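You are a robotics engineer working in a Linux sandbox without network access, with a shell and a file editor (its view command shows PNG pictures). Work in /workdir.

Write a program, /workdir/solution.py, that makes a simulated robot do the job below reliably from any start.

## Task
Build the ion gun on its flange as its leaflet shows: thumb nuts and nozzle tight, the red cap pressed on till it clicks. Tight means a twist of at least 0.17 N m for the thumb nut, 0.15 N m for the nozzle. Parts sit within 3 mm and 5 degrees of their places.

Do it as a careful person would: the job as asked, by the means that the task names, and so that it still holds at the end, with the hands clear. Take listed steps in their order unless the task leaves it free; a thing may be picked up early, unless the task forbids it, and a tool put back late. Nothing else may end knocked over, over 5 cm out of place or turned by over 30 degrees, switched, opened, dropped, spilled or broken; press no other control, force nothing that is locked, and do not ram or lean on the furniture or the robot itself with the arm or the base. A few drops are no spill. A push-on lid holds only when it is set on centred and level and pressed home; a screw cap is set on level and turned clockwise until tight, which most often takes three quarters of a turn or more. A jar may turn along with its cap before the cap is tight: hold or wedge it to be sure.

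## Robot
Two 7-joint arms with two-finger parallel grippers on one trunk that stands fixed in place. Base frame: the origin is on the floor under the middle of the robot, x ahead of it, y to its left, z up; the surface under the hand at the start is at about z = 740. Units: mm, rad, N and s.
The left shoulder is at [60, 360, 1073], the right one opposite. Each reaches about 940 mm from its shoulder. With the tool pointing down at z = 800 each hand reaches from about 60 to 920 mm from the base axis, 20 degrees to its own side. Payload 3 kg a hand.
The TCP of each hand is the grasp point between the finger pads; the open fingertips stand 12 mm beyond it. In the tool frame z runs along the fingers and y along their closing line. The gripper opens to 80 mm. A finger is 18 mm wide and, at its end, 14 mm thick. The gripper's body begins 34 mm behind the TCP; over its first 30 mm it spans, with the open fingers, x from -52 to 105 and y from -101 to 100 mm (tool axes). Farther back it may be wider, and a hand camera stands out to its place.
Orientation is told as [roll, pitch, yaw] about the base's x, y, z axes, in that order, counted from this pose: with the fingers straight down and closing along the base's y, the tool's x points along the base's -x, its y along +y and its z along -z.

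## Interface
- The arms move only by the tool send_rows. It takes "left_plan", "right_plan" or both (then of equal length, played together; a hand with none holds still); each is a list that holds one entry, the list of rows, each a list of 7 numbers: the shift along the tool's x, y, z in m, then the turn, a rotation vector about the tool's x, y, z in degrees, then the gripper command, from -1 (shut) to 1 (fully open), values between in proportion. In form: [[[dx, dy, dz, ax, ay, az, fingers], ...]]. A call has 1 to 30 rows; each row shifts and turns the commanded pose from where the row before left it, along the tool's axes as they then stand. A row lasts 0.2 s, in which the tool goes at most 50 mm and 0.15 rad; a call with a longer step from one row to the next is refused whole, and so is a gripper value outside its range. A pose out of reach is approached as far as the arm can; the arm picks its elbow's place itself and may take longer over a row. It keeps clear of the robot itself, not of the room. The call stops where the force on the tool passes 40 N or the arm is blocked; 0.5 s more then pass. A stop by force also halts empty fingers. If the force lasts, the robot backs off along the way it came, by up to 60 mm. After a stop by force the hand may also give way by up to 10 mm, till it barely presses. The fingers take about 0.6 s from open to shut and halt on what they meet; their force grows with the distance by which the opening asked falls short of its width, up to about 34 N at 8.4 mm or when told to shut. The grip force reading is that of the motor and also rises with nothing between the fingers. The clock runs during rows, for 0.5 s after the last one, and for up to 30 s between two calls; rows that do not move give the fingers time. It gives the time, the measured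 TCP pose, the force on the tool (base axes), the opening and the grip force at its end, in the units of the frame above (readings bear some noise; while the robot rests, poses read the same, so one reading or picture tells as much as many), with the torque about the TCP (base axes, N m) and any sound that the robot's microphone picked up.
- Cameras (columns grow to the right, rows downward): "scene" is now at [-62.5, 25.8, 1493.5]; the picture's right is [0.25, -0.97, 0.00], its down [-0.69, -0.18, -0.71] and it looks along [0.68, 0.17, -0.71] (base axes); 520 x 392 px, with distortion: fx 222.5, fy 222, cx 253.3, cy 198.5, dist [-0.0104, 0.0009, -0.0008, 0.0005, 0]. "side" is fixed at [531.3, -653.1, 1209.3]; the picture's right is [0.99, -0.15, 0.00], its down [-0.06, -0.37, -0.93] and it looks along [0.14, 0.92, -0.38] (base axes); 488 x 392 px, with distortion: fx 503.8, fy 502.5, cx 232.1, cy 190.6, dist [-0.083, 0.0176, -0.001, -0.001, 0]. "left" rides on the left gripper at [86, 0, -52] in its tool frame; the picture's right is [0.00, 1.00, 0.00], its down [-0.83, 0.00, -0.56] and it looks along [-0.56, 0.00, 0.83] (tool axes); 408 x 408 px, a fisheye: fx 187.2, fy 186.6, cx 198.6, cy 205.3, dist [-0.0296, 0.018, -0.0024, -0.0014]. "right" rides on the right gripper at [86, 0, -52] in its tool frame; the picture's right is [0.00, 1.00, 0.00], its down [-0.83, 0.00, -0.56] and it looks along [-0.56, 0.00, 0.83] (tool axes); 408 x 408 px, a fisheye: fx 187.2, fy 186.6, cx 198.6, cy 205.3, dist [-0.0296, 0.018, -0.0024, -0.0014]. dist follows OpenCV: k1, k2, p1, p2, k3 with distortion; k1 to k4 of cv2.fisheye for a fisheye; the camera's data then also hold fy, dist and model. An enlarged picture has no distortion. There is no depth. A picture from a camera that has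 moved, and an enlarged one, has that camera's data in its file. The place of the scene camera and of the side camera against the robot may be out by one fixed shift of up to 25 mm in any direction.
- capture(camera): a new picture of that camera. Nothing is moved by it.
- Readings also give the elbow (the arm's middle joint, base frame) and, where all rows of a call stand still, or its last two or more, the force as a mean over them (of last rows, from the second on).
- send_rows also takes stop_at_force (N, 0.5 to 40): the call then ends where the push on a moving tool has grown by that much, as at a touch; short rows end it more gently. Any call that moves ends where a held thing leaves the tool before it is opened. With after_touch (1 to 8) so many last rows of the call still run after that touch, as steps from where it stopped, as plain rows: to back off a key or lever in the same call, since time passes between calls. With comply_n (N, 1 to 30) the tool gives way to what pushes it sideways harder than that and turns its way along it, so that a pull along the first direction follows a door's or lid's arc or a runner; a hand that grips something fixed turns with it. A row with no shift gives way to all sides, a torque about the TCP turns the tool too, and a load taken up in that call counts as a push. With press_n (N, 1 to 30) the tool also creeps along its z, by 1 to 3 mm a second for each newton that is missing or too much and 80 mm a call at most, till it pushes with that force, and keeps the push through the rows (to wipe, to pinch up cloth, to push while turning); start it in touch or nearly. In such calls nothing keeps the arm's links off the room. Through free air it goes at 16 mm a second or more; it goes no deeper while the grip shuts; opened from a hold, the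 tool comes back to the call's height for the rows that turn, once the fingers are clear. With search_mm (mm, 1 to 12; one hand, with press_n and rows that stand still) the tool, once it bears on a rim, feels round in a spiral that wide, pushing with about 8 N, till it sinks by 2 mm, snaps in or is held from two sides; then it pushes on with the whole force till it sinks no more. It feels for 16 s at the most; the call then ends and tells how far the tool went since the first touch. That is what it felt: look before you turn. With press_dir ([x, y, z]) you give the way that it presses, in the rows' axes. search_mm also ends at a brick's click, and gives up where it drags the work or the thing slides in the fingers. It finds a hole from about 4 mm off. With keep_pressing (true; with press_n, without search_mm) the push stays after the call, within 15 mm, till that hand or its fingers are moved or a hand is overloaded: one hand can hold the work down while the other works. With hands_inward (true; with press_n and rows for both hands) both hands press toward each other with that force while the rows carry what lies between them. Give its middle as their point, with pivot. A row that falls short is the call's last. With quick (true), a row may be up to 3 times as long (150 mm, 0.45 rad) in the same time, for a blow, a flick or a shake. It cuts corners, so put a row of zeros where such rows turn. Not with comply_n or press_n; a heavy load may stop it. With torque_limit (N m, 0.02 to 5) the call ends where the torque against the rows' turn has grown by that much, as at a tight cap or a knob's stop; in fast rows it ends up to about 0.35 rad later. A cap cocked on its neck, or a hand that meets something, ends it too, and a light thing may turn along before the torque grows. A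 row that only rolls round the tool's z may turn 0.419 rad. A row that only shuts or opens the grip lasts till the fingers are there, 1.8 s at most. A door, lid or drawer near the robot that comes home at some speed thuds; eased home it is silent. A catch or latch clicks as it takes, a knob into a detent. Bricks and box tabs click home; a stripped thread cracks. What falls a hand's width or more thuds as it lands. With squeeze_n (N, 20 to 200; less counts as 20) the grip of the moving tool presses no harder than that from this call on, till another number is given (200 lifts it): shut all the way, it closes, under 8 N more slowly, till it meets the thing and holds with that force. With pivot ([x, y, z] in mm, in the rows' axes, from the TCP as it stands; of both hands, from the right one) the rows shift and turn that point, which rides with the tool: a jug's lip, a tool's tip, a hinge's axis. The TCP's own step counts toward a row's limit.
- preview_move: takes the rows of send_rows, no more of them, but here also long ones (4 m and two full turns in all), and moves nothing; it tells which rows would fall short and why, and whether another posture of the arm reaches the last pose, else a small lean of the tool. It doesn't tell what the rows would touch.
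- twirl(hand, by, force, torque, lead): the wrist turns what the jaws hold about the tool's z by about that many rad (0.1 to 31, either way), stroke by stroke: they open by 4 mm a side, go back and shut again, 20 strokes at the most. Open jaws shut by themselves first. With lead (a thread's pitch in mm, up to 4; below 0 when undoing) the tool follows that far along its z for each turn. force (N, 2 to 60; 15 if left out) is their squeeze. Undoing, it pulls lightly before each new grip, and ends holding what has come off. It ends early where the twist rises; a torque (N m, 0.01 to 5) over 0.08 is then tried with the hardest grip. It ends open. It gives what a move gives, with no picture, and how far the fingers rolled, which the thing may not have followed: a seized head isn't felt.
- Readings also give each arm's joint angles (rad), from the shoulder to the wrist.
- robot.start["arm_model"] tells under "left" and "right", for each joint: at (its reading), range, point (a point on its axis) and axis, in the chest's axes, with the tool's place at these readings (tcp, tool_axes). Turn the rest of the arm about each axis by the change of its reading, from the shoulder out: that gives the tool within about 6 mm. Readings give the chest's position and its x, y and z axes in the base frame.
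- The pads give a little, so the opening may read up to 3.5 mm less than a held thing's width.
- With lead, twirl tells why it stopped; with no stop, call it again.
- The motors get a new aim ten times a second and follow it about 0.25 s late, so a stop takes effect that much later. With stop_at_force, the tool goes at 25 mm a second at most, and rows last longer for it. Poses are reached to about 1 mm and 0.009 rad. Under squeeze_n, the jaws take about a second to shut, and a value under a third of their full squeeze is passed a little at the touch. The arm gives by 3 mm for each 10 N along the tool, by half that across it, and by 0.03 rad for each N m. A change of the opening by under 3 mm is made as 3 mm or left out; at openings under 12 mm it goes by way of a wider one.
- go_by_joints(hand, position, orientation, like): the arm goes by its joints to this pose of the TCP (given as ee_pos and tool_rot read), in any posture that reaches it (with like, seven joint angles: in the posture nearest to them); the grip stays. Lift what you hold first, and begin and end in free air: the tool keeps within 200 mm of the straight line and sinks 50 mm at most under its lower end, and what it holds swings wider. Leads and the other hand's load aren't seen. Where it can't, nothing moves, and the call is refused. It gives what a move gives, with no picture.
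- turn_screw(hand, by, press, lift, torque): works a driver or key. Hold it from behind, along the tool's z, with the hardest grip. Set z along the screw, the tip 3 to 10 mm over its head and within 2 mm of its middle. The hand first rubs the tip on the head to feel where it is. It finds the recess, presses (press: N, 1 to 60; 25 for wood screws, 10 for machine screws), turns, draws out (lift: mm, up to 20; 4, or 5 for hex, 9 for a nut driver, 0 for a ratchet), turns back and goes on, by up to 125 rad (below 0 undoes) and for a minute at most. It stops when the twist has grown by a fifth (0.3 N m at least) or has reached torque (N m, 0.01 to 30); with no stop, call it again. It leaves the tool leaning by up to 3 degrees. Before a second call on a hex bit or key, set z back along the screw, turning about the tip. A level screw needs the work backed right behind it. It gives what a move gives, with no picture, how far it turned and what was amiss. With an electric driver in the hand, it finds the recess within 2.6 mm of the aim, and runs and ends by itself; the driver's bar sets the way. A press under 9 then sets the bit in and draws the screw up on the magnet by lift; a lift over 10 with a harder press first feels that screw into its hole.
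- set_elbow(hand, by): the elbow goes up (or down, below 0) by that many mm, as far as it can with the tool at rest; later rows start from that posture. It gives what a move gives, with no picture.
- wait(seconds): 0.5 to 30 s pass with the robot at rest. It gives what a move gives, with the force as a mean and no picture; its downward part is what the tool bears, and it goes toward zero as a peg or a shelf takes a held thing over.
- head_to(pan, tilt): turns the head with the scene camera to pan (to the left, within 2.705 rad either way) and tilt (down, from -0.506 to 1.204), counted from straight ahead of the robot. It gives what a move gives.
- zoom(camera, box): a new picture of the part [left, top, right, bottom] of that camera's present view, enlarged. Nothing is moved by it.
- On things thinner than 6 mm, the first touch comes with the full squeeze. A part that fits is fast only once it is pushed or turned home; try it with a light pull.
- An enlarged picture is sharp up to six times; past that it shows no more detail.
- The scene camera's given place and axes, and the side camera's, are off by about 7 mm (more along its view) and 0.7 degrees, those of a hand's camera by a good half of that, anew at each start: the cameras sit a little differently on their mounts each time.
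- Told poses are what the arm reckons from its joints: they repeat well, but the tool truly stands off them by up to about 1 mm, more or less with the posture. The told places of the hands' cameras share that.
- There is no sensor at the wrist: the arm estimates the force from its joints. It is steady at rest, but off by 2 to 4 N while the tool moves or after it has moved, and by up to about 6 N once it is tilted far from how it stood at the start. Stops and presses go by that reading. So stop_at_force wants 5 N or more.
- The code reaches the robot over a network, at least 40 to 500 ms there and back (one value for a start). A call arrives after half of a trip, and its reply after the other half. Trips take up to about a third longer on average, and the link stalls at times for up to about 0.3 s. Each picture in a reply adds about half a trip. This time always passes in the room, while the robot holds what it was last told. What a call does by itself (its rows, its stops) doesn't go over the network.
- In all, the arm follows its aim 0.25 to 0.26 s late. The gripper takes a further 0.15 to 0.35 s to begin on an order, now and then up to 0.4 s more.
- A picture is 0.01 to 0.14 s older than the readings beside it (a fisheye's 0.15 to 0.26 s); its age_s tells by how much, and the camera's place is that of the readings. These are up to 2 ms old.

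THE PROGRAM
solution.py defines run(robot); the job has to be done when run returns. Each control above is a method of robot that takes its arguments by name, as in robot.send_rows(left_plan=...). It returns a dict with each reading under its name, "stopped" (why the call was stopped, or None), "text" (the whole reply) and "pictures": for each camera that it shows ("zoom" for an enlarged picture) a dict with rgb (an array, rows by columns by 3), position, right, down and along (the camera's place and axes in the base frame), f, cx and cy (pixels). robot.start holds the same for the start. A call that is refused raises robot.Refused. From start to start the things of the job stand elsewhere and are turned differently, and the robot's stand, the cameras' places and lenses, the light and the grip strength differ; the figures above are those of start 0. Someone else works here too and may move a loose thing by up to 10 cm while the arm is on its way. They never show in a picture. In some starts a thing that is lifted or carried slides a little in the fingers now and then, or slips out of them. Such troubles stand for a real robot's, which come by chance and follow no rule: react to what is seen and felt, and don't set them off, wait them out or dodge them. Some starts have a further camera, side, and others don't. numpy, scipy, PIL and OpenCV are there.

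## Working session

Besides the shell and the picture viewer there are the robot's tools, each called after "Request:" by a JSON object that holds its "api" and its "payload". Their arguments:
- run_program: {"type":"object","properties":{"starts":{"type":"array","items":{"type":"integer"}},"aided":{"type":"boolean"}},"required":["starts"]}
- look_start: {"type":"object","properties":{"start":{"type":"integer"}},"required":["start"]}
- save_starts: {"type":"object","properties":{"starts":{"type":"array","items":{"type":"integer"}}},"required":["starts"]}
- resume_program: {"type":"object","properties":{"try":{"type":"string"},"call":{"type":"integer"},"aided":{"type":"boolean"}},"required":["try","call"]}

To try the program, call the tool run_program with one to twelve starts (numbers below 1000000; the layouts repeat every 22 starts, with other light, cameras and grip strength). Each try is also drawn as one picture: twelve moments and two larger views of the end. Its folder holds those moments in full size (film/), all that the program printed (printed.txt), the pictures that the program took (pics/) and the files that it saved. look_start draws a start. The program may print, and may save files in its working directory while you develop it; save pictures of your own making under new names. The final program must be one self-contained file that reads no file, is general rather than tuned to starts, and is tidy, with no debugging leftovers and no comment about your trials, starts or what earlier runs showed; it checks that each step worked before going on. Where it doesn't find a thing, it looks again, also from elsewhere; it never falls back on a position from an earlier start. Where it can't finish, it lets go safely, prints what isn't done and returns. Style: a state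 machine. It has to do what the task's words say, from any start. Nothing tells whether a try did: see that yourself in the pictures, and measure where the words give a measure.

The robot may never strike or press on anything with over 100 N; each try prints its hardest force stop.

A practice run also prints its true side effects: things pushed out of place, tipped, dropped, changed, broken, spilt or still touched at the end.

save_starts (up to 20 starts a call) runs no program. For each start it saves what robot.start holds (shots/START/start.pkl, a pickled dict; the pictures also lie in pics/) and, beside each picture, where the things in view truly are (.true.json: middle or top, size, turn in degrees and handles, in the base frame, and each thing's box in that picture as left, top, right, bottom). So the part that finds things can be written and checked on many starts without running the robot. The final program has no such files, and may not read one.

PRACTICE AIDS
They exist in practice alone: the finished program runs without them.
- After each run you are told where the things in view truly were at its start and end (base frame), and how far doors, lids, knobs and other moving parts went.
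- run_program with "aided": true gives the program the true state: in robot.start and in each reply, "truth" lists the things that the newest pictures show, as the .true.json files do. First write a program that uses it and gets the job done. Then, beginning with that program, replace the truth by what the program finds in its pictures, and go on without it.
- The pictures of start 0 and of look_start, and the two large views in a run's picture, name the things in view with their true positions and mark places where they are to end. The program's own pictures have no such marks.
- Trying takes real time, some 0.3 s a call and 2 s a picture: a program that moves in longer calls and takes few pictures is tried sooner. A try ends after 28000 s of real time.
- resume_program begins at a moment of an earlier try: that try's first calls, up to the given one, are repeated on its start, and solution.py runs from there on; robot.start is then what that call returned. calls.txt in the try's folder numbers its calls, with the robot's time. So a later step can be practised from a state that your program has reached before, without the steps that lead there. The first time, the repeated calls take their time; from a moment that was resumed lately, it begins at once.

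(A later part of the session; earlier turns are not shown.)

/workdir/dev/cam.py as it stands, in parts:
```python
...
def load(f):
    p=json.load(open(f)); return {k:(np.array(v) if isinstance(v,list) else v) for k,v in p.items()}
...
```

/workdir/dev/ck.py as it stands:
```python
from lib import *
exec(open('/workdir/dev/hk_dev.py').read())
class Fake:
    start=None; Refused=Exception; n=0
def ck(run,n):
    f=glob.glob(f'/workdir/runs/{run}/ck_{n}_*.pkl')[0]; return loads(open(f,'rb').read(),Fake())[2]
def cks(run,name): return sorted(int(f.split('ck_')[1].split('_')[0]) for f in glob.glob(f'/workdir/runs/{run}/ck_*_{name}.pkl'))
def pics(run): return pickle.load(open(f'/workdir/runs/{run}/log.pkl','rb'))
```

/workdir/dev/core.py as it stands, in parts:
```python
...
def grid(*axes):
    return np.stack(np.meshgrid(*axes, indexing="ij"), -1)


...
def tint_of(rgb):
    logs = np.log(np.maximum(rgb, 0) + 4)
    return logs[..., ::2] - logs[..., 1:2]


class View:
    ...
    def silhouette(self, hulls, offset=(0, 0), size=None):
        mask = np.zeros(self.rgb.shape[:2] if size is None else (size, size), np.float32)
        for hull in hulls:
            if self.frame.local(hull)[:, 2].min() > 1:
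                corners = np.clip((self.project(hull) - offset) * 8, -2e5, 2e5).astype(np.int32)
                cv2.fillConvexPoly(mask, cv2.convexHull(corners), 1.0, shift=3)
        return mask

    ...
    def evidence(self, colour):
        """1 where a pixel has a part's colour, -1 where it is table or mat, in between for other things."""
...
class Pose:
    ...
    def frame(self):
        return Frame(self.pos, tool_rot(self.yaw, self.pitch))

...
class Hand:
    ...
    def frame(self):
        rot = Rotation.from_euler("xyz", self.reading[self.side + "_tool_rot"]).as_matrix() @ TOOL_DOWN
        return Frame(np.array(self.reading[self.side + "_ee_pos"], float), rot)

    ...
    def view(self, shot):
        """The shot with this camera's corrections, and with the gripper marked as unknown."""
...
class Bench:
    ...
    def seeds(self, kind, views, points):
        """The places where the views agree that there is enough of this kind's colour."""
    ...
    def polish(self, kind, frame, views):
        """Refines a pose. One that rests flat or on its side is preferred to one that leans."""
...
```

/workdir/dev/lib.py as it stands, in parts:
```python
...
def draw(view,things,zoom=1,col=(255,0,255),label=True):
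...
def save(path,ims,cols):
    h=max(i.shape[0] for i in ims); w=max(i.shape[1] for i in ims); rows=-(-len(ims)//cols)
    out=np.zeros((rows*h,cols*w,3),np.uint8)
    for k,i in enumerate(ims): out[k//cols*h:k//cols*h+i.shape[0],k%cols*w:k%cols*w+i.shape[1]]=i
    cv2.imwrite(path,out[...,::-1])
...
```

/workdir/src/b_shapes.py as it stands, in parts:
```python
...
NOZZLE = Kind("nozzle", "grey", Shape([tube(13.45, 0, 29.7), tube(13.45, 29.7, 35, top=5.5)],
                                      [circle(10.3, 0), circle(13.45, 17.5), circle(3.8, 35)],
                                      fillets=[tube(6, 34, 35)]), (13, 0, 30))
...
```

Request:
{"api": "run_program", "payload": {"starts": [0,1,2,3], "aided": true}}

```text
start 0: the program crashed; ended at 1791 s after 863 calls; force stops 0; side effects: gun nut is still touched; picture: runs/019_start0/film.png
truly, at the start (base frame, mm): ring magnet middle [565.0, 434.0, 757.0], turned -24.0 degrees; cathode middle [641.0, 311.0, 757.0], turned 114.0 degrees; long spacer middle [652.0, 85.0, 764.0], turned 168.0 degrees; long spacer middle [561.0, 364.0, 764.0], turned 175.0 degrees; long spacer middle [778.0, 68.0, 764.0], turned 18.0 degrees; anode plate middle [660.0, 426.0, 759.0], turned 10.0 degrees; medium spacer middle [686.0, 351.0, 760.0], turned -69.0 degrees; medium spacer middle [604.0, 306.0, 760.0], turned 40.0 degrees; medium spacer middle [808.0, 74.0, 760.0], turned 153.0 degrees; extractor plate middle [767.0, 478.0, 758.0], turned -90.0 degrees; short spacer middle [661.0, -33.0, 758.0], turned 157.0 degrees; short spacer middle [583.0, 51.0, 758.0], turned -89.0 degrees; short spacer middle [868.0, -6.0, 746.0], turned 57.0 degrees; front plate middle [762.0, 358.0, 758.0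], turned -90.0 degrees; aperture insert middle [577.0, 487.0, 759.0], turned -175.0 degrees; thumb nut middle [660.0, -85.0, 750.0], turned -66.0 degrees
truly, at the end (base frame, mm): ring magnet middle [693.0, 233.0, 777.0], turned -8.0 degrees; cathode middle [693.0, 234.0, 787.0], turned 114.0 degrees; long spacer middle [731.0, 234.0, 784.0], turned 169.0 degrees; long spacer middle [676.0, 200.0, 785.0], turned 177.0 degrees; long spacer middle [674.0, 266.0, 783.0], turned 18.0 degrees; anode plate middle [689.0, 243.0, 803.0], turned 31.0 degrees; medium spacer middle [675.0, 201.0, 807.0], turned -68.0 degrees; medium spacer middle [674.0, 267.0, 805.0], turned 42.0 degrees; medium spacer middle [732.0, 236.0, 806.0], turned 154.0 degrees; extractor plate middle [703.0, 235.0, 820.0], turned -89.0 degrees; short spacer middle [674.0, 267.0, 822.0], turned 158.0 degrees; short spacer middle [731.0, 235.0, 823.0], turned -57.0 degrees; short spacer middle [676.0, 202.0, 824.0], turned 60.0 degrees; front plate middle [703.0, 236.0, 836.0], turned -89.0 degrees; aperture insert middle [694.0, 236.0, 843.0], turned -170.0 degrees; thumb nut middle [674.0, 268.0, 841.0], turned -122.0 degrees
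582 l] tighten cpu 100 foot 64.8 F [-0.3  1.2  3.4]
    twirl (12, 0.27) None 12.008 5  [692.5 233.  867.8]
    rise 1.1061008620221884
    twirl (12, 0.27) the twist at the wrist rose to the torque asked for 6.912 5  [692.7 233.1 867.1]
    rise -0.14387889194760817
[810 t1665 l] verify cpu 100 
    rise -0.5150827541854568
Fitted: nozzle
[811 t1665 l] inspect cpu 100 
    saw red cap [567.3 179.1 759.1] tilt 0 sc 84 m 0.89
[820 t1675 l] decide cpu 101 
    plan left red cap take y0 p-30 gap 22.3 put [649. 233. 791.] y-0 p-30 FIT held [ 7.4  -0.   15.81]
[821 t1675 l] take cpu 105 
    confirm [ 0.53 -0.26  0.  ]
[828 t1691 l] aim cpu 105 
    flange True [-1.05 -0.32  0.  ] -0.70
    held [-0.16  0.   -0.23] [ 0.  -0.3  0. ] w 12.6
[835 t1702 l] insert cpu 106 
    lower to 5.0: foot 6.0 off [ 0.31 -0.55] F [-0.2 -0.5  3.8]
[836 t1703 l] press cpu 106 foot 6.0 F [-0.2 -0.5  3.8]
    push [649.  232.4 793.9] [-1.1 -0.9  9.1] 
    push [648.9 232.3 793.8] [-2.6 -0.6 13.2] 
    push [648.9 232.3 793.8] [-1.8  0.8 15.1] 
    push [648.9 232.3 793.7] [-1.4 -0.2 16.7] 
    push [648.9 232.3 793.7] [-2.   0.  18.6] 
    push [648.9 232.3 793.7] [-2.6  0.4 20.6] 
    SOUND heard snap
    push [648.4 232.5 792.6] [-3.3  0.9 21.5] snap
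[847 t1723 l] verify cpu 106 
    rise 0.5690604899286873
Fitted: red cap
[848 t1723 l] finish cpu 106 
The ion gun is built.
X thumb nut [('front', -90.0)]
    twirl (3, 0.3) the twist at the wrist rose to the torque asked for 1.326 2  [732.1 231.4 855.3]
X 0.3 [('front', -91.0)]
    twirl (3, 0.45) the twist at the wrist rose to the torque asked for 0.035 2  [735.4 225.9 856.6]
X 0.45 [('front', -90.0)]
    twirl (3, 0.6) the grip shut on nothing 0.716 1  [725.7 204.1 858.5]
X 0.6 [('front', -90.0)]
Traceback (most recent call last):
  File "solution.py", line 1965, in run
    try: job.run(state); AFTER(job)
                         ~~~~~^^^^^
  File "solution.py", line 1980, in AFTER
    h.twirl(3,tq); print('X',tq,ang(job,seat)); h.move(Pose(P.pos,h.pose.yaw),step=4)
                                                ~~~~~~^^^^^^^^^^^^^^^^^^^^^^^^^^^^^^^
  File "solution.py", line 684, in move
    raise Trouble(f"the {self.side} hand was stopped: {stopped}")
<run_path>.Trouble: the left hand was stopped: it fell short

start 1: the program crashed; ended at 2540 s after 1079 calls; force stops 0; side effects: gun nut is still touched; picture: runs/019_start1/film.png
truly, at the start (base frame, mm): ring magnet middle [619.0, 267.0, 757.0], turned 90.0 degrees; cathode middle [594.0, 95.0, 757.0], turned 128.0 degrees; long spacer middle [564.0, 19.0, 752.0], turned -157.0 degrees; long spacer middle [668.0, 271.0, 764.0], turned 94.0 degrees; long spacer middle [808.0, -60.0, 764.0], turned -23.0 degrees; anode plate middle [526.0, 364.0, 755.0], turned 52.0 degrees; medium spacer middle [549.0, 186.0, 748.0], turned -123.0 degrees; medium spacer middle [621.0, 36.0, 760.0], turned 127.0 degrees; medium spacer middle [869.0, -41.0, 748.0], turned 91.0 degrees; extractor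 plate middle [750.0, 370.0, 758.0], turned -84.0 degrees; short spacer middle [677.0, -146.0, 758.0], turned -66.0 degrees; short spacer middle [609.0, -168.0, 758.0], turned 73.0 degrees; short spacer middle [759.0, -271.0, 746.0], turned 90.0 degrees; front plate middle [757.0, 250.0, 758.0], turned -84.0 degrees; aperture insert middle [668.0, 447.0, 747.0], turned -118.0 degrees; thumb nut middle [788.0, -229.0, 750.0], turned -102.0 degrees
truly, at the end (base frame, mm): ring magnet middle [700.0, 121.0, 781.0], turned 35.0 degrees; cathode middle [699.0, 122.0, 792.0], turned 74.0 degrees; long spacer middle [677.0, 153.0, 784.0], turned -126.0 degrees; long spacer middle [736.0, 126.0, 788.0], turned 84.0 degrees; long spacer middle [684.0, 87.0, 792.0], turned -24.0 degrees; anode plate middle [694.0, 132.0, 806.0], turned 36.0 degrees; medium spacer middle [676.0, 156.0, 806.0], turned -124.0 degrees; medium spacer middle [737.0, 128.0, 811.0], turned 86.0 degrees; medium spacer middle [683.0, 91.0, 815.0], turned 39.0 degrees; extractor plate middle [708.0, 128.0, 825.0], turned -84.0 degrees; short spacer middle [676.0, 158.0, 823.0], turned -40.0 degrees; short spacer middle [736.0, 130.0, 827.0], turned 78.0 degrees; short spacer middle [683.0, 93.0, 831.0], turned 95.0 degrees; front plate middle [708.0, 130.0, 840.0], turned -84.0 degrees; aperture insert middle [699.0, 130.0, 847.0], turned -97.0 degrees; thumb nut middle [736.0, 133.0, 846.0], turned 160.0 degrees
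26] w 26.5
[1021 t2314 l] insert cpu 122 
    lower to 63.6: foot 65.5 off [0.38 0.66] F [-1.7  4.3  5.1]
[1022 t2315 l] tighten cpu 123 foot 65.5 F [-1.7  4.3  5.1]
    twirl (12, 0.27) None 12.008 5  [699.5 118.9 868.2]
    rise 1.0408033579659985
    twirl (12, 0.27) the twist at the wrist rose to the torque asked for 10.28 6  [699.2 119.5 865.9]
    rise -0.2922544371367195
[1030 t2422 l] verify cpu 123 
    rise -0.4792676856936424
Fitted: nozzle
[1031 t2422 l] inspect cpu 123 
    saw red cap [551.1 117.9 746.6] tilt 0 sc 79 m 0.89
[1040 t2431 l] decide cpu 124 
    plan left red cap take y0 p-30 gap 22.3 put [652. 115. 791.] y4 p-30 FIT held [ 5.23  0.   17.06]
[1041 t2431 l] take cpu 129 
    confirm [0.05 0.29 0.  ]
[1048 t2446 l] aim cpu 129 
    flange True [-0.87  0.18  0.  ] -1.36
    held [-0.21  0.09 -0.31] [-0.15 -0.33 -0.27] w 12.8
[1055 t2456 l] insert cpu 129 
    lower to 5.0: foot 6.5 off [-0.25  0.24] F [0.7 1.2 5.8]
[1056 t2458 l] press cpu 129 foot 6.5 F [0.7 1.2 5.8]
    push [652.4 115.  792.9] [-1.3  2.3 13.6] 
    push [652.4 115.1 792.9] [-0.7  1.  15.5] 
    SOUND heard snap
    push [651.9 115.  792. ] [-2.3  2.7 17.2] snap
[1063 t2469 l] verify cpu 129 
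    rise 0.10405392350002973
Fitted: red cap
[1064 t2469 l] finish cpu 129 
The ion gun is built.
X thumb nut [('front', -86.0), ('thumb', 159.0)]
    twirl (3, 0.3) the twist at the wrist rose to the torque asked for 0.977 2  [737.  121.4 854.9]
X 0.3 [('front', -86.0), ('thumb', 159.0)]
    twirl (3, 0.45) the twist at the wrist rose to the torque asked for 0.384 2  [739.5 119.6 855.3]
X 0.45 [('front', -86.0), ('thumb', 159.0)]
    twirl (3, 0.6) the grip shut on nothing 0.524 2  [741.2  97.8 855.2]
X 0.6 [('front', -84.0), ('thumb', 161.0)]
Traceback (most recent call last):
  File "solution.py", line 1965, in run
    try: job.run(state); AFTER(job)
                         ~~~~~^^^^^
  File "solution.py", line 1980, in AFTER
    h.twirl(3,tq); print('X',tq,ang(job,seat)); h.move(Pose(P.pos,h.pose.yaw),step=4)
                                                ~~~~~~^^^^^^^^^^^^^^^^^^^^^^^^^^^^^^^
  File "solution.py", line 684, in move
    raise Trouble(f"the {self.side} hand was stopped: {stopped}")
<run_path>.Trouble: the left hand was stopped: it fell short

start 2: the program crashed; ended at 2139 s after 1123 calls; force stops 0; side effects: gun nozzle is still touched; picture: runs/019_start2/film.png
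truly, at the start (base frame, mm): ring magnet middle [663.0, 360.0, 745.0], turned -142.0 degrees; cathode middle [611.0, 149.0, 757.0], turned -124.0 degrees; long spacer middle [698.0, 162.0, 764.0], turned 66.0 degrees; long spacer middle [655.0, 196.0, 764.0], turned 43.0 degrees; long spacer middle [870.0, -123.0, 752.0], turned 101.0 degrees; anode plate middle [651.0, 279.0, 759.0], turned -91.0 degrees; medium spacer middle [626.0, -40.0, 760.0], turned 118.0 degrees; medium spacer middle [551.0, -141.0, 746.0], turned -89.0 degrees; medium spacer middle [818.0, -156.0, 760.0], turned 154.0 degrees; extractor plate middle [776.0, 278.0, 758.0], turned -91.0 degrees; short spacer middle [696.0, -271.0, 758.0], turned -121.0 degrees; short spacer middle [607.0, -267.0, 758.0], turned -29.0 degrees; short spacer middle [820.0, -189.0, 758.0], turned 96.0 degrees; front plate middle [769.0, 158.0, 758.0], turned -91.0 degrees; aperture insert middle [581.0, 334.0, 759.0], turned 121.0 degrees; thumb nut middle [751.0, -325.0, 750.0], turned -130.0 degrees
truly, at the end (base frame, mm): ring magnet middle [699.0, 34.0, 775.0], turned -114.0 degrees; cathode middle [699.0, 34.0, 785.0], turned -126.0 degrees; long spacer middle [738.0, 33.0, 782.0], turned 64.0 degrees; long spacer middle [682.0, 67.0, 782.0], turned 40.0 degrees; long spacer middle [679.0, 1.0, 782.0], turned 99.0 degrees; anode plate middle [709.0, 34.0, 801.0], turned -92.0 degrees; medium spacer middle [681.0, 67.0, 804.0], turned 117.0 degrees; medium spacer middle [679.0, 2.0, 804.0], turned 126.0 degrees; medium spacer middle [738.0, 33.0, 804.0], turned 167.0 degrees; extractor plate middle [709.0, 33.0, 819.0], turned -92.0 degrees; short spacer middle [679.0, 2.0, 821.0], turned -124.0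 degrees; short spacer middle [737.0, 32.0, 821.0], turned -32.0 degrees; short spacer middle [682.0, 68.0, 821.0], turned 95.0 degrees; front plate middle [709.0, 34.0, 834.0], turned -92.0 degrees; aperture insert middle [700.0, 34.0, 842.0], turned 119.0 degrees; thumb nut middle [679.0, 2.0, 840.0], turned -156.0 degrees
1061 t1882 r] inspect cpu 131 
    saw red cap [ 612.7 -117.8  759.1] tilt 0 sc 79 m 0.92
[1070 t1891 r] decide cpu 131 
    plan right red cap take y0 p-30 gap 22.3 put [655.  34. 791.] y-1 p-30 FIT held [ 7.4   0.   15.81]
[1071 t1891 r] take cpu 134 
    confirm [ 0.09 -0.04  0.  ]
[1078 t1907 r] aim cpu 134 
    flange True [-0.4  -0.81  0.  ] -0.71
    held [-0.18 -0.04 -0.33] [-0.09  0.02 -0.15] w 12.6
[1085 t1918 r] insert cpu 135 
    lower to 5.0: foot 6.5 off [-0.53  0.47] F [-0.2  0.3  3.3]
[1086 t1920 r] press cpu 135 foot 6.5 F [-0.2  0.3  3.3]
    push [653.8  34.9 793.3] [-4.7 -2.3 10.9] 
    push [653.9  34.9 793.3] [-5.2 -2.7 12.8] 
    push [653.9  35.  793.2] [-5.7 -3.2 14.7] 
    push [654.   35.  793.2] [-6.2 -3.6 16.5] 
    SOUND heard snap
    push [653.8  34.8 792.3] [-4.4 -3.8 15.8] snap
[1095 t1935 r] verify cpu 135 
    rise 0.4732131538308968
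Fitted: red cap
[1096 t1935 r] finish cpu 135 
The ion gun is built.
X thumb nut [('front', -91.0)]
    twirl (3, 0.3) None 3.002 3  [735.6  31.9 856.7]
X 0.3 [('front', -92.0)]
    twirl (3, 0.45) None 3.002 2  [739.6  26.4 858.3]
X 0.45 [('front', -90.0)]
    twirl (3, 0.6) None 3.002 3  [738.5  30.9 859.2]
X 0.6 [('front', -91.0)]
    twirl (3, 0.8) None 3.002 3  [736.8  33.4 859.2]
X 0.8 [('front', -91.0)]
    twirl (3, 1.2) the twist at the wrist rose to the torque asked for 2.356 6  [729.   32.5 858. ]
X 1.2 [('front', -92.0)]
    flange True [ 0.85 -0.42  0.  ] -1.38
    STOP stopped in row 7 (right hand): the force on the tool changed by as much as was asked; the commanded pose now l F [-0.4 -0.3  0.3] w 38.2
Traceback (most recent call last):
  File "solution.py", line 1965, in run
    try: job.run(state); AFTER(job)
                         ~~~~~^^^^^
  File "solution.py", line 1977, in AFTER
    h.travel(P.at_height(b.travel_z),b.travel_z); h.move(P,step=8,stop_at_force=15)
                                                  ~~~~~~^^^^^^^^^^^^^^^^^^^^^^^^^^^
  File "solution.py", line 684, in move
    raise Trouble(f"the {self.side} hand was stopped: {stopped}")
<run_path>.Trouble: the right hand was stopped: stopped in row 7 (right hand): the force on the tool changed by as much as was asked; the commanded pose now lies on the row's line, as far along as the tool got

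start 3: the program crashed; ended at 2242 s after 1046 calls; force stops 0; side effects: gun nut is still touched; picture: runs/019_start3/film.png
truly, at the start (base frame, mm): ring magnet middle [683.0, 231.0, 757.0], turned 109.0 degrees; cathode middle [646.0, 118.0, 757.0], turned 6.0 degrees; long spacer middle [563.0, -159.0, 752.0], turned -50.0 degrees; long spacer middle [705.0, 280.0, 764.0], turned 173.0 degrees; long spacer middle [841.0, -91.0, 764.0], turned 118.0 degrees; anode plate middle [646.0, 346.0, 759.0], turned 179.0 degrees; medium spacer middle [597.0, -42.0, 760.0], turned 151.0 degrees; medium spacer middle [570.0, -79.0, 748.0], turned 138.0 degrees; medium spacer middle [802.0, -55.0, 760.0], turned -95.0 degrees; extractor plate middle [829.0, 342.0, 758.0], turned -95.0 degrees; short spacer middle [874.0, -155.0, 746.0], turned 49.0 degrees; short spacer middle [627.0, -159.0, 758.0], turned -152.0 degrees; short spacer middle [819.0, -278.0, 746.0], turned -15.0 degrees; front plate middle [813.0, 223.0, 758.0], turned -95.0 degrees; aperture insert middle [682.0, 433.0, 747.0], turned 4.0 degrees; thumb nut middle [820.0, -258.0, 750.0], turned 62.0 degrees
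truly, at the end (base frame, mm): ring magnet middle [732.0, 107.0, 780.0], turned 119.0 degrees; cathode middle [732.0, 108.0, 790.0], turned -73.0 degrees; long spacer middle [716.0, 142.0, 784.0], turned -54.0 degrees; long spacer middle [770.0, 104.0, 787.0], turned 173.0 degrees; long spacer middle [711.0, 76.0, 790.0], turned 165.0 degrees; anode plate middle [727.0, 101.0, 807.0], turned 145.0 degrees; medium spacer middle [771.0, 107.0, 809.0], turned 147.0 degrees; medium spacer middle [716.0, 144.0, 806.0], turned 143.0 degrees; medium spacer middle [711.0, 79.0, 812.0], turned -50.0 degrees; extractor plate middle [742.0, 111.0, 823.0], turned -95.0 degrees; short spacer middle [716.0, 146.0, 823.0], turned 41.0 degrees; short spacer middle [770.0, 108.0, 826.0], turned -156.0 degrees; short spacer middle [711.0, 81.0, 829.0], turned -20.0 degrees; front plate middle [742.0, 112.0, 838.0], turned -95.0 degrees; aperture insert middle [733.0, 114.0, 846.0], turned 31.0 degrees; thumb nut middle [711.0, 82.0, 848.0], turned -21.0 degrees
rise 0.31255404078495985
[988 t2114 l] verify cpu 114 
    rise 0.38604768386932165
Fitted: nozzle
[989 t2114 l] inspect cpu 114 
    saw red cap [633.5  85.  759.2] tilt 0 sc 86 m 0.91
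[998 t2124 l] decide cpu 114 
    plan left red cap take y0 p-30 gap 22.3 put [689. 110. 791.] y-6 p-30 FIT held [ 7.4   0.   15.81]
[999 t2124 l] take cpu 119 
    confirm [-0.54 -0.22  0.  ]
[1006 t2141 l] aim cpu 119 
    flange True [ 0.52 -0.36  0.  ] -0.79
    held [-0.03 -0.02 -0.11] [-0.05  0.26 -0.08] w 12.7
[1013 t2151 l] insert cpu 119 
    lower to 5.0: foot 6.5 off [-0.54  0.11] F [-2.3 -0.1  5.6]
[1014 t2153 l] press cpu 119 foot 6.5 F [-2.3 -0.1  5.6]
    push [689.1 109.7 792.5] [-5.   0.1 11.1] 
    push [689.1 109.6 792.5] [-6.   1.5 13.5] 
    push [689.2 109.6 792.5] [-6.4  1.5 15.4] 
    push [689.2 109.7 792.5] [-6.1  0.  17.2] 
    push [689.2 109.6 792.4] [-4.   1.1 18.9] 
    push [689.2 109.7 792.3] [-3.6 -0.1 20.6] 
    push [689.2 109.6 792.1] [-4.5  1.2 22.7] 
    push [689.4 109.7 790. ] [-2.4 -0.6 20.8] 
    push [689.5 109.7 790. ] [-3.6 -0.5 23.1] 
    push [689.5 109.7 789.9] [-4.  -0.6 25.1] 
    push [689.5 109.7 789.8] [-4.3 -0.5 26.9] 
    SOUND heard snap
    push [689.4 109.6 785.4] [-1.1 -1.1 20.7] snap
[1030 t2181 l] verify cpu 119 
    rise 0.4954714240742524
Fitted: red cap
[1031 t2181 l] finish cpu 119 
The ion gun is built.
X thumb nut [('front', -97.0)]
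    twirl (3, 0.3) the twist at the wrist rose to the torque asked for 1.117 3  [770.9  99.5 855.6]
X 0.3 [('front', -97.0)]
    twirl (3, 0.45) the twist at the wrist rose to the torque asked for 0.017 2  [771.5  98.3 855.4]
X 0.45 [('front', -97.0)]
    twirl (3, 0.6) the grip shut on nothing 0.541 1  [768.4  79.1 855.7]
X 0.6 [('front', -96.0)]
Traceback (most recent call last):
  File "solution.py", line 1965, in run
    try: job.run(state); AFTER(job)
                         ~~~~~^^^^^
  File "solution.py", line 1980, in AFTER
    h.twirl(3,tq); print('X',tq,ang(job,seat)); h.move(Pose(P.pos,h.pose.yaw),step=4)
                                                ~~~~~~^^^^^^^^^^^^^^^^^^^^^^^^^^^^^^^
  File "solution.py", line 684, in move
    raise Trouble(f"the {self.side} hand was stopped: {stopped}")
<run_path>.Trouble: the left hand was stopped: it fell short
```

```bash
cd /workdir
for s in 0 1 2 3; do echo "=== $s"; grep -nE "Setback|STOP|PRESS|slipped|hard to|regrip|search|survey|SOUND" runs/019_start$s/printed.txt | cut -c1-260; done
```

```text
=== 0
1:[0 t0 l] survey cpu 1 
44:Setback: the cathode is no longer where it was
47:[156 t210 l] search cpu 48 
384:    SOUND heard snap
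=== 1
1:[0 t0 l] survey cpu 0 
170:Setback: the medium spacer is no longer where it was
173:[458 t578 r] search cpu 76 
238:    STOP stopped in row 4 (left hand): the force on the tool changed by as much as was asked; the commanded pose now li F [-0.9  1.3  1.4] w 12.4
240:    STOP stopped in row 3 (left hand): it sank and bears again, or is held from two sides; the commanded pose is now th F [0.8 1.3 2.4] w 12.4
241:    PRESS ['clock: 773.8', 'left_ee_pos: [675.0, 150.3, 841.2]', 'left_tool_rot: [0.005, -0.033, -0.689]', 'left_ft_force: [0.8, 1.3, 2.4]', 'left_mean force: [-0.61, 2.56, 8.98]', 'left_ft_torque: [-0.13, -0.18, -0.06]', 'left_width: 12.4', 'left_gripper_
377:Setback: the thumb nut is not home yet
378:[899 t1925 r] regrip cpu 113 
454:    SOUND heard snap
=== 2
1:[0 t0 l] survey cpu 1 
120:Setback: the medium spacer is no longer where it was
123:[327 t399 l] search cpu 64 
352:[829 t1562 l] search cpu 101 
353:[829 t1562 l] survey cpu 101 
355:[879 t1591 r] search cpu 109 
356:[879 t1591 r] survey cpu 109 
358:[931 t1630 r] search cpu 116 
359:[931 t1630 r] survey cpu 116 
411:    SOUND heard snap
430:    STOP stopped in row 7 (right hand): the force on the tool changed by as much as was asked; the commanded pose now l F [-0.4 -0.3  0.3] w 38.2
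=== 3
1:[0 t0 l] survey cpu 0 
294:Setback: the thumb nut is no longer where it was
297:[726 t1355 r] search cpu 90 
437:    SOUND heard snap
```

```bash
cd /workdir && for s in 0 1 2 3; do echo "=== $s"; grep -E "tighten|twirl \(12" -A1 runs/019_start$s/printed.txt | grep -v '^--' | sed -e 's/the twist at the wrist rose to the torque asked for/TIGHT/' -e 's/(12, 0\.[0-9]*)//' -e 's/\(rise -\?[0-9]*\.[0-9]\)[0-9]*/\1/' | awk '/rise/{printf " %s\n",$0;next}/tighten/{print;next}{printf "%s",$0}' | cut -c1-200; done
```

```text
=== 0
[617 t844 l] tighten cpu 84 foot 66.8 F [-0.5  1.7  3.4]
    twirl  None 12.008 5  [730.8 232.6 858.6]     rise 3.9
    twirl  None 12.008 5  [731.  232.5 857.5]     rise 1.8
    twirl  None 12.008 6  [731.  232.9 856.6]     rise 0.2
    twirl  TIGHT 2.897 4  [730.  232.3 856.6]     rise -0.1
[653 t1052 l] tighten cpu 87 foot 66.1 F [0.2 2.4 3.3]
    twirl  None 12.008 5  [673.6 265.  860.8]     rise 3.9
    twirl  None 12.008 5  [673.6 265.4 859.9]     rise 1.9
    twirl  None 12.008 5  [673.2 264.9 855.7]     rise 0.0
    twirl  TIGHT 1.501 4  [672.9 265.7 855.8]     rise -0.0
[714 t1292 l] tighten cpu 93 foot 66.7 F [0.9 2.2 3.6]
    twirl  None 12.008 6  [673.5 199.  859.7]     rise 4.2
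    twirl  None 12.008 5  [673.  199.7 859.1]     rise 1.9
    twirl  None 12.008 5  [673.7 198.9 858. ]     rise 0.1
    twirl  TIGHT 4.049 4  [673.2 199.6 855.4]     rise -0.0
[804 t1582 l] tighten cpu 100 foot 64.8 F [-0.3  1.2  3.4]
    twirl  None 12.008 5  [692.5 233.  867.8]     rise 1.1
    twirl  TIGHT 6.912 5  [692.7 233.1 867.1]     rise -0.1
=== 1
[746 t945 l] tighten cpu 98 foot 66.8 F [-2.2  1.7  5.5]
    twirl  None 12.008 5  [736.8 122.1 858.8]     rise 4.1
    twirl  None 12.008 5  [736.9 121.9 857.6]     rise 2.3
    twirl  None 12.008 6  [737.2 122.2 857.2]     rise 0.5
    twirl  it turns too hard, or the strokes slip, at about 0.29 N m 6.196 5  [736.7 121.2 854.8]     rise 0.4
    twirl  None 12.008 6  [736.8 122.4 856.2]     rise 0.7
    twirl  TIGHT 4.136 4  [737.2 121.2 857.1]     rise 0.2
[815 t1292 l] tighten cpu 105 foot 66.9 F [-4.6  2.7  6.3]
    twirl  None 12.008 5  [677.3 149.5 859.7]     rise 4.2
    twirl  None 12.008 5  [677.9 149.9 858.4]     rise 2.0
    twirl  None 12.008 5  [677.2 149.1 857.8]     rise 0.6
    twirl  TIGHT 2.304 4  [676.8 150.  854.9]     rise -0.2
[878 t1530 r] tighten cpu 111 foot 67.4 F [-0.2 -3.9  4.9]
    twirl  None 12.008 5  [683.4  84.4 859.6]     rise 6.1
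    twirl  None 12.008 5  [683.3  84.7 858.5]     rise 3.9
    twirl  None 12.008 5  [683.4  84.5 857. ]     rise 1.4
    twirl  it turns too hard, or the strokes slip, at about 0.27 N m 2.286 4  [683.1  84.2 856.6]     rise 1.0
    twirl  None 12.008 6  [682.9  83.8 856.3]     rise 0.7
    twirl  None 12.008 5  [682.8  84.3 856.4]     rise 1.8
    twirl  None 12.008 5  [682.6  84.4 856. ]     rise 1.4
    twirl  None 12.008 5  [682.4  84.6 857.9]     rise 1.0
[903 t1934 r] tighten cpu 113 foot 60.7 F [-0.7 -0.6  0. ]
    twirl  None 12.008 5  [682.4  84.6 861.1]     rise 1.6
    twirl  None 12.008 5  [682.8  84.9 855.3]     rise 1.2
    twirl  None 12.008 5  [682.7  84.4 855.2]     rise 1.1
    twirl  None 12.008 6  [682.8  84.6 854.9]     rise 0.9
    twirl  TIGHT 3.683 4  [683.   84.4 854.6]     rise 1.1
[1022 t2315 l] tighten cpu 123 foot 65.5 F [-1.7  4.3  5.1]
    twirl  None 12.008 5  [699.5 118.9 868.2]     rise 1.0
    twirl  TIGHT 10.28 6  [699.2 119.5 865.9]     rise -0.2
=== 2
[635 t780 r] tighten cpu 84 foot 66.2 F [0.7 1.2 2.2]
    twirl  None 12.008 5  [736.   33.1 858.9]     rise 3.7
    twirl  None 12.008 6  [737.7  33.9 858.3]     rise 1.9
    twirl  None 12.008 6  [736.9  33.3 857.6]     rise 0.3
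    twirl  TIGHT 3.892 5  [736.8  33.1 857.4]     rise -0.2
[694 t1028 r] tighten cpu 90 foot 67.0 F [-0.5 -0.1  5.6]
    twirl  None 12.008 5  [679.9  67.1 859. ]     rise 3.8
    twirl  None 12.008 6  [680.5  67.4 857.4]     rise 2.0
    twirl  None 12.008 6  [680.6  67.  855.8]     rise 0.6
    twirl  TIGHT 11.606 6  [680.1  67.7 857.2]     rise -0.4
[776 t1329 r] tighten cpu 97 foot 65.7 F [ 2.5  3.8 -1.2]
    twirl  None 12.008 6  [679.5   0.6 858.5]     rise 4.2
    twirl  None 12.008 5  [679.2   1.3 856.6]     rise 2.0
    twirl  None 12.008 5  [679.1   1.4 855.9]     rise -0.1
    twirl  TIGHT 2.356 4  [679.    1.  854.7]     rise -0.2
[1054 t1771 r] tighten cpu 130 foot 65.0 F [0.1 1.5 3.7]
    twirl  None 12.008 6  [698.3  34.2 866.2]     rise 1.3
    twirl  TIGHT 9.303 7  [698.1  33.6 866.2]     rise 0.2
=== 3
[677 t890 l] tighten cpu 85 foot 66.1 F [ 2.6 -1.6  1.3]
    twirl  None 12.008 5  [770.6 101.5 859.7]     rise 4.7
    twirl  None 12.008 5  [770.1 100.7 857.6]     rise 3.0
    twirl  None 12.008 5  [770.8 101.1 856.3]     rise 1.0
    twirl  it turns too hard, or the strokes slip, at about 0.27 N m 2.88 4  [771.3 101.6 855.9]     rise 0.8
    twirl  None 12.008 7  [771.5  99.6 854.4]     rise 1.0
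    twirl  None 8.587 8  [771.1 100.5 854.7]     rise 0.5
    twirl  None 12.008 5  [770.9  99.9 853.5]     rise 0.9
    twirl  TIGHT 10.123 8  [770.2 100.5 853.9]     rise 0.3
[785 t1436 l] tighten cpu 96 foot 66.1 F [0.9 0.6 1.4]
    twirl  None 12.008 6  [717.9 140.2 858.5]     rise 4.0
    twirl  None 12.008 5  [718.2 140.1 857. ]     rise 2.5
    twirl  None 12.008 5  [718.4 140.1 854.8]     rise 0.5
    twirl  TIGHT 2.845 4  [718.1 140.2 853.6]     rise -0.1
[869 t1718 r] tighten cpu 105 foot 66.3 F [-3.2 -2.5  2.9]
    twirl  None 12.008 5  [709.7  73.9 857.8]     rise 4.1
    twirl  None 12.008 6  [710.   74.5 856. ]     rise 2.0
    twirl  None 12.008 5  [710.   73.8 853.2]     rise 0.1
    twirl  TIGHT 2.007 3  [708.9  74.1 852.9]     rise -0.5
[982 t2025 l] tighten cpu 113 foot 66.0 F [-0.6 -0.3  4.2]
    twirl  None 12.008 6  [732.4 105.4 867.4]     rise 1.6
    twirl  TIGHT 6.981 5  [733.2 105.5 866.7]     rise 0.3
```

```bash
cd /workdir && for s in 0 1 2 3; do ls -l --time-style=full-iso -tr runs/019_start$s | sed -n '2p;3p;$p' | awk '{print $7,$9}'; done; cd dev; cat > t_x.py <<'E'
from ck import *
for s in range(4):
    r=f'019_start{s}'
    print(s,[(j.hand.side[0],j.hand.reading[j.hand.side+'_gripper_force'],j.hand.width) for j in [ck(r,n) for n in cks(r,'tighten')]])
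E
python3 t_x.py; sed -n 345,366p ../runs/019_start2/printed.txt; sed -n 1,26p ../runs/019_start2/printed.txt; du -sh ../runs/019*; df -h /workdir | tail -1
```

```text
00:00:00.000000000 film.png
00:00:00.000000000 calls.txt
23:12:17.155691479 film
00:00:00.000000000 film.png
00:00:00.000000000 calls.txt
00:21:16.351842763 film
00:00:00.000000000 film.png
00:00:00.000000000 calls.txt
23:35:40.551742772 film
00:00:00.000000000 film.png
00:00:00.000000000 calls.txt
23:44:11.643761452 film
0 [('l', 34.6, 24.0), ('l', 34.2, 23.4), ('l', 34.1, 24.0), ('l', 33.9, 25.8)]
1 [('l', 28.0, 24.1), ('l', 28.1, 23.8), ('r', 27.5, 23.8), ('r', 28.3, 23.9), ('l', 27.9, 26.5)]
2 [('r', 38.7, 24.1), ('r', 39.2, 23.8), ('r', 38.5, 23.4), ('r', 39.0, 26.3)]
3 [('l', 22.1, 24.1), ('l', 22.2, 23.7), ('r', 21.9, 24.2), ('l', 22.6, 25.8)]
    held [-0.24  0.04  0.35] [-0.02 -1.85  0.5 ] w 15.5
[815 t1548 l] insert cpu 100 
    lower to 65.1: foot 64.5 off [ 0.13 -0.15] F [ 1.2 -1.9  1.7]
[819 t1553 l] verify cpu 100 
    rise -1.0559791767338425
Fitted: aperture insert
[820 t1553 l] inspect cpu 100 
[829 t1562 l] search cpu 101 
[829 t1562 l] survey cpu 101 
    saw red cap [ 613.  -117.9  759.4] tilt 0 sc 75 m 0.92
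[879 t1591 r] search cpu 109 
[879 t1591 r] survey cpu 109 
    saw red cap [ 612.9 -117.9  759.1] tilt 0 sc 78 m 0.96
[931 t1630 r] search cpu 116 
[931 t1630 r] survey cpu 116 
    saw nozzle [545.4 -35.7 752.1] tilt 91 sc 121 m 0.59
    saw red cap [ 612.9 -117.8  759.3] tilt 0 sc 77 m 0.93
[983 t1666 r] inspect cpu 123 
    saw nozzle [544.8 -35.5 753.3] tilt 90 sc 123 m 0.66
[992 t1685 r] decide cpu 125 
    plan right nozzle take y8 p0 gap 44.0 put [ 637. -217.  774.] y90 p0 left 1 held [ -0.   -17.5    8.29]
[993 t1685 r] take cpu 126 
[0 t0 l] survey cpu 1 
    cal right 8 [-1.2  -4.89 -1.25] [0.1  0.3  0.24] [698.97  33.7  769.9 ] -0.59
    cal left 8 [ 4.65 -1.95 -1.43] [-0.29  0.25  0.23] [698.95  34.31 770.1 ] -0.48
    saw anode plate [641.3 279.8 758.8] tilt 0 sc 714 m 0.93
    saw front plate [760.4 158.6 758.3] tilt 0 sc 659 m 0.92
    saw extractor plate [766.1 278.6 758. ] tilt 0 sc 559 m 0.85
    saw thumb nut [ 751.3 -325.1  749.7] tilt 180 sc 164 m 0.85
    saw thumb nut [ 856.6 -239.   749.9] tilt 0 sc 151 m 0.86
    saw thumb nut [ 759.2 -173.   761.7] tilt 0 sc 123 m 0.89
    saw cathode [612.  148.9 757.9] tilt 10 sc 120 m 0.93
    saw long spacer [698.3 162.2 764.2] tilt 0 sc 108 m 0.96
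    saw ring magnet [663.1 360.  744.8] tilt 0 sc 144 m 0.81
    saw medium spacer [626.6 -40.7 759.9] tilt 0 sc 95 m 0.94
    saw medium spacer [ 818.3 -156.5  759.9] tilt 0 sc 94 m 0.91
    saw medium spacer [ 550.9 -140.8  746.7] tilt 90 sc 86 m 0.88
    saw aperture insert [580.7 334.2 759.8] tilt 0 sc 88 m 0.93
    saw long spacer [ 870.8 -122.9  751.8] tilt 0 sc 87 m 0.76
    saw short spacer [ 607.2 -267.4  758.2] tilt 0 sc 81 m 0.92
    saw long spacer [655.7 196.6 764.2] tilt 0 sc 91 m 0.95
    saw short spacer [ 696.  -271.3  758.4] tilt 0 sc 76 m 0.88
    saw red cap [ 613.  -118.   759.2] tilt 0 sc 75 m 0.92
    saw short spacer [ 819.9 -189.6  758.4] tilt 0 sc 75 m 0.88
[102 t84 l] inspect cpu 44 
    saw ring magnet [663.1 360.1 745. ] tilt 0 sc 156 m 0.85
[111 t124 l] decide cpu 46 
    plan left ring magnet take y-90 p-8 gap 38.0 put [699.  35. 794.] y-60 p-8 FIT held [ 1.83 -0.   16.04]
301M	../runs/019_start0
356M	../runs/019_start1
402M	../runs/019_start2
339M	../runs/019_start3
/dev/vda        252G  3.4G   78G   5% /
```

```bash
cd /workdir
cd dev; cat > t_x.py <<'E'
from ck import *
L=pics('019_start2')
ims=[p['rgb'] for n,t,c,p in L if 55<n<66][:2]+[p['rgb'] for n,t,c,p in L if 820<n<830]+[p['rgb'] for n,t,c,p in L if 983<n<993]
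save('/tmp/m.png',ims,4)
j=ck('019_start2',820); print(j.thing.middle,j.thing.frame.tilt,j.thing.match,j.thing.score)
import pickle; S=pickle.load(open('/workdir/shots/0/start.pkl','rb')); 
for s in('left','right'):
    m=S['arm_model'][s]; print(s,[(q['at'],q['range']) for q in m['joints']] if 'joints' in m else m)
E
python3 t_x.py; grep -n nozzle ../runs/019_start2/printed.txt | head
```

```text
[544.73 -35.05 753.27] 1.5707960774715932 0.4642344829080502 95.73003751109839
left {'at': [-0.12828, -0.19565, 0.02845, 2.26875, 0.00628, 1.06867, -0.10297], 'range': [[-2.86234, 2.86234], [-1.72788, 1.72788], [-2.86234, 2.86234], [0.10472, 3.03687], [-2.86234, 2.86234], [-0.57596, 3.12414], [-3.64774, 2.07694]], 'point': [[60.0, 360.0, 0.0], [60.0, 360.0, 0.0], [-0.9, 352.1, 310.0], [79.6, 360.2, 326.0], [453.9, 398.5, 213.4], [453.9, 398.5, 213.4], [541.4, 407.6, 106.4]], 'axis': [[0.0, 0.0, -1.0], [-0.128, 0.9918, 0.0], [0.1927, 0.0249, -0.9809], [-0.1003, 0.9949, 0.0055], [-0.8718, -0.0906, 0.4815], [-0.1033, 0.9947, 0.0001], [0.0002, 0.0, 1.0]], 'slides': [False, False, False, False, False, False, False], 'tcp': [541.4, 407.6, 6.4], 'tool_axes': [[-1.0, -0.0005, 0.0002], [-0.0005, 1.0, 0.0], [-0.0002, 0.0, -1.0]]}
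right {'at': [0.3543, 0.13718, 0.10315, 2.09317, -0.01885, 0.91316, 0.4653], 'range': [[-2.86234, 2.86234], [-1.72788, 1.72788], [-2.86234, 2.86234], [0.10472, 3.03687], [-2.86234, 2.86234], [-0.57596, 3.12414], [-3.64774, 2.07694]], 'point': [[60.0, -360.0, 0.0], [60.0, -360.0, 0.0], [100.5, -345.0, 313.0], [173.8, -308.8, 301.8], [490.6, -150.6, 132.0], [490.6, -150.6, 132.0], [569.1, -111.0, 24.9]], 'axis': [[0.0, 0.0, 1.0], [-0.3469, 0.9379, 0.0], [0.1283, 0.0474, 0.9906], [-0.4407, 0.8975, 0.0141], [0.7059, 0.3562, -0.6122], [-0.4511, 0.8925, -0.0009], [-0.0006, -0.0013, -1.0]], 'slides': [False, False, False, False, False, False, False], 'tcp': [569.1, -111.2, -75.1], 'tool_axes': [[-1.0, -0.0027, 0.0006], [-0.0027, 1.0, -0.0013], [-0.0006, -0.0013, -1.0]]}
125:    saw nozzle [544.7 -35.  753.3] tilt 90 sc 96 m 0.46
360:    saw nozzle [545.4 -35.7 752.1] tilt 91 sc 121 m 0.59
363:    saw nozzle [544.8 -35.5 753.3] tilt 90 sc 123 m 0.66
365:    plan right nozzle take y8 p0 gap 44.0 put [ 637. -217.  774.] y90 p0 left 1 held [ -0.   -17.5    8.29]
370:    saw nozzle [ 636.8 -216.1  765.4] tilt 90 sc 138 m 0.73
372:    plan right nozzle take y0 p-33 gap 35.0 put [ 632. -210.  772.] y120 p48 left 0 held [-9.22 -0.   16.35]
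377:    saw nozzle [ 635.3 -214.1  769.5] tilt 0 sc 119 m 0.75
379:    plan right nozzle take y45 p0 gap 35.0 put [699.  35. 866.] y44 p0 FIT held [ 0.  0. 34.]
394:Fitted: nozzle
```

View /tmp/m.png

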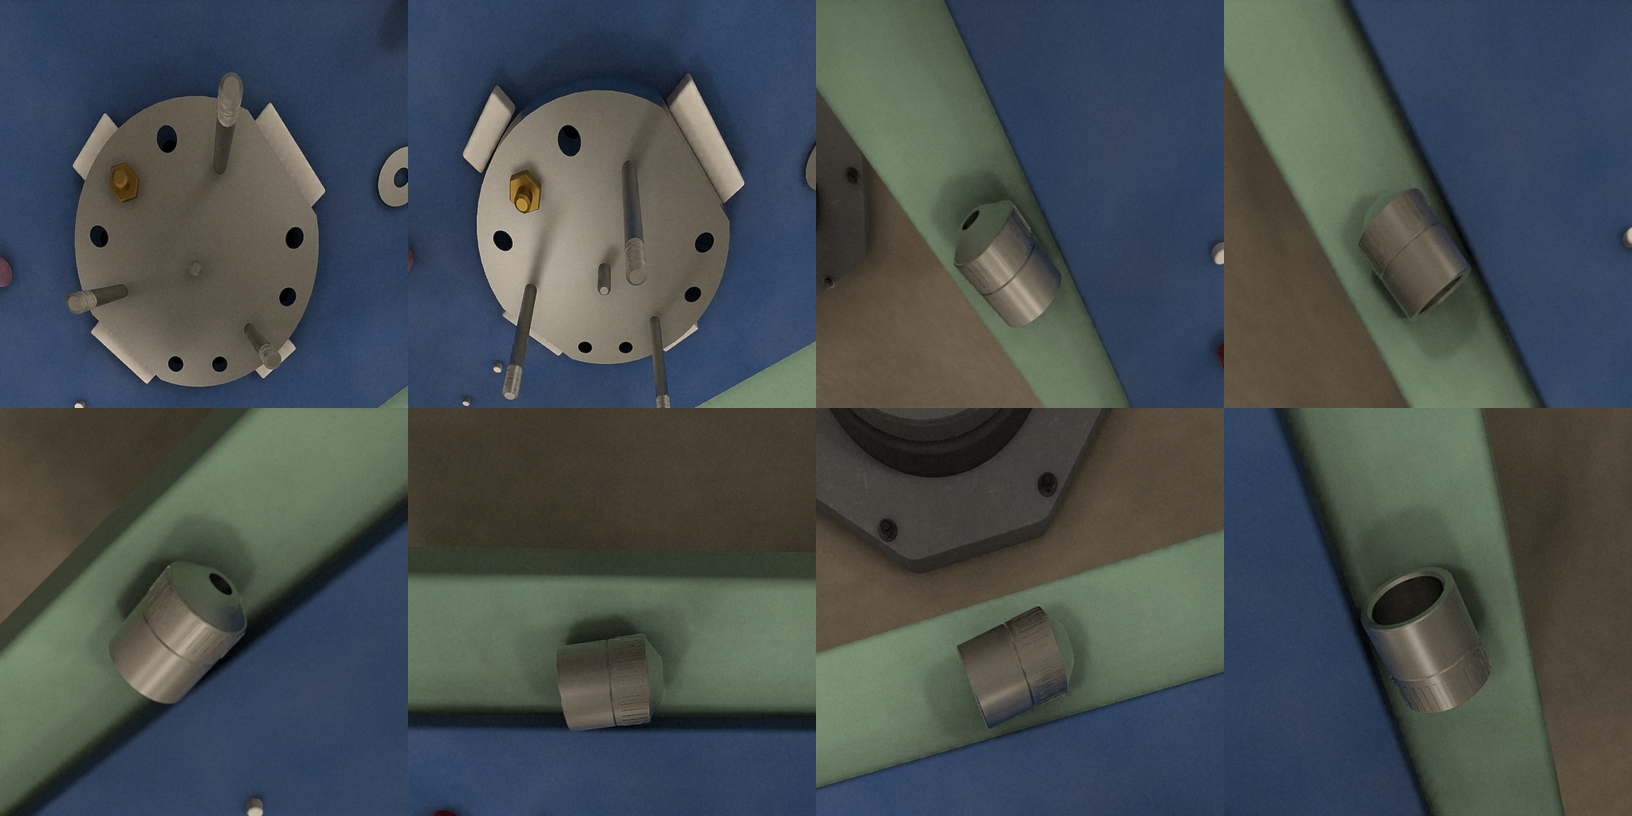

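```bash
cd /workdir/dev; cat >> ck.py <<'E'
def views_at(job,L,a,b,gap=None):
    H={h.side:h for h in job.hands}
    return [H[c].view((p,p.get('gap',gap or H[c].gap))) for n,t,c,p in L if a<n<=b]
E
cat > t_x.py <<'E'
from ck import *
L=pics('019_start2'); j=ck('019_start2',820); b=j.bench
V=views_at(j,L,820,829); print([h.gains for h in j.hands])
off=np.arange(-32,33,1.); pts=j.thing.middle+grid(off,off,[0])[:,:,0]
print(b.seeds(NOZZLE,V,pts))
t=b.polish(NOZZLE,j.thing.frame,V); print(t.score,t.match,t.middle)
ims=[]
for v in V:
    m=v.silhouette([t.frame(h) for h in NOZZLE.shape.hulls])>0
    T=tint_of(cv2.GaussianBlur(v.rgb,(0,0),0.7))[m]; print(np.percentile(T,[10,30,50,70,90],axis=0).T, v.evidence('grey')[m].mean())
    ims+=[draw(v,[t]),np.dstack([((v.evidence('grey')+1)*127).astype(np.uint8)]*3)]
save('/tmp/m.png',ims[::2]+ims[1::2],3)
E
OMP_NUM_THREADS=1 python3 t_x.py
```

```text
[array([1.11, 1.14, 1.14], dtype=float32), array([1.04, 1.06, 1.05], dtype=float32)]
[[545.73 -39.05 757.6 ]]
161.63454814196706 0.7078746469866937 [544.77 -34.95 752.94]
[[-0.16 -0.05  0.03  0.04  0.05]
 [-0.23 -0.15 -0.13 -0.12  0.01]] 0.39329472
[[-0.11  0.    0.04  0.05  0.06]
 [-0.21 -0.17 -0.16 -0.14 -0.03]] 0.490655
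[[-0.15 -0.05  0.03  0.05  0.06]
 [-0.24 -0.18 -0.14 -0.13 -0.08]] 0.4399178
```

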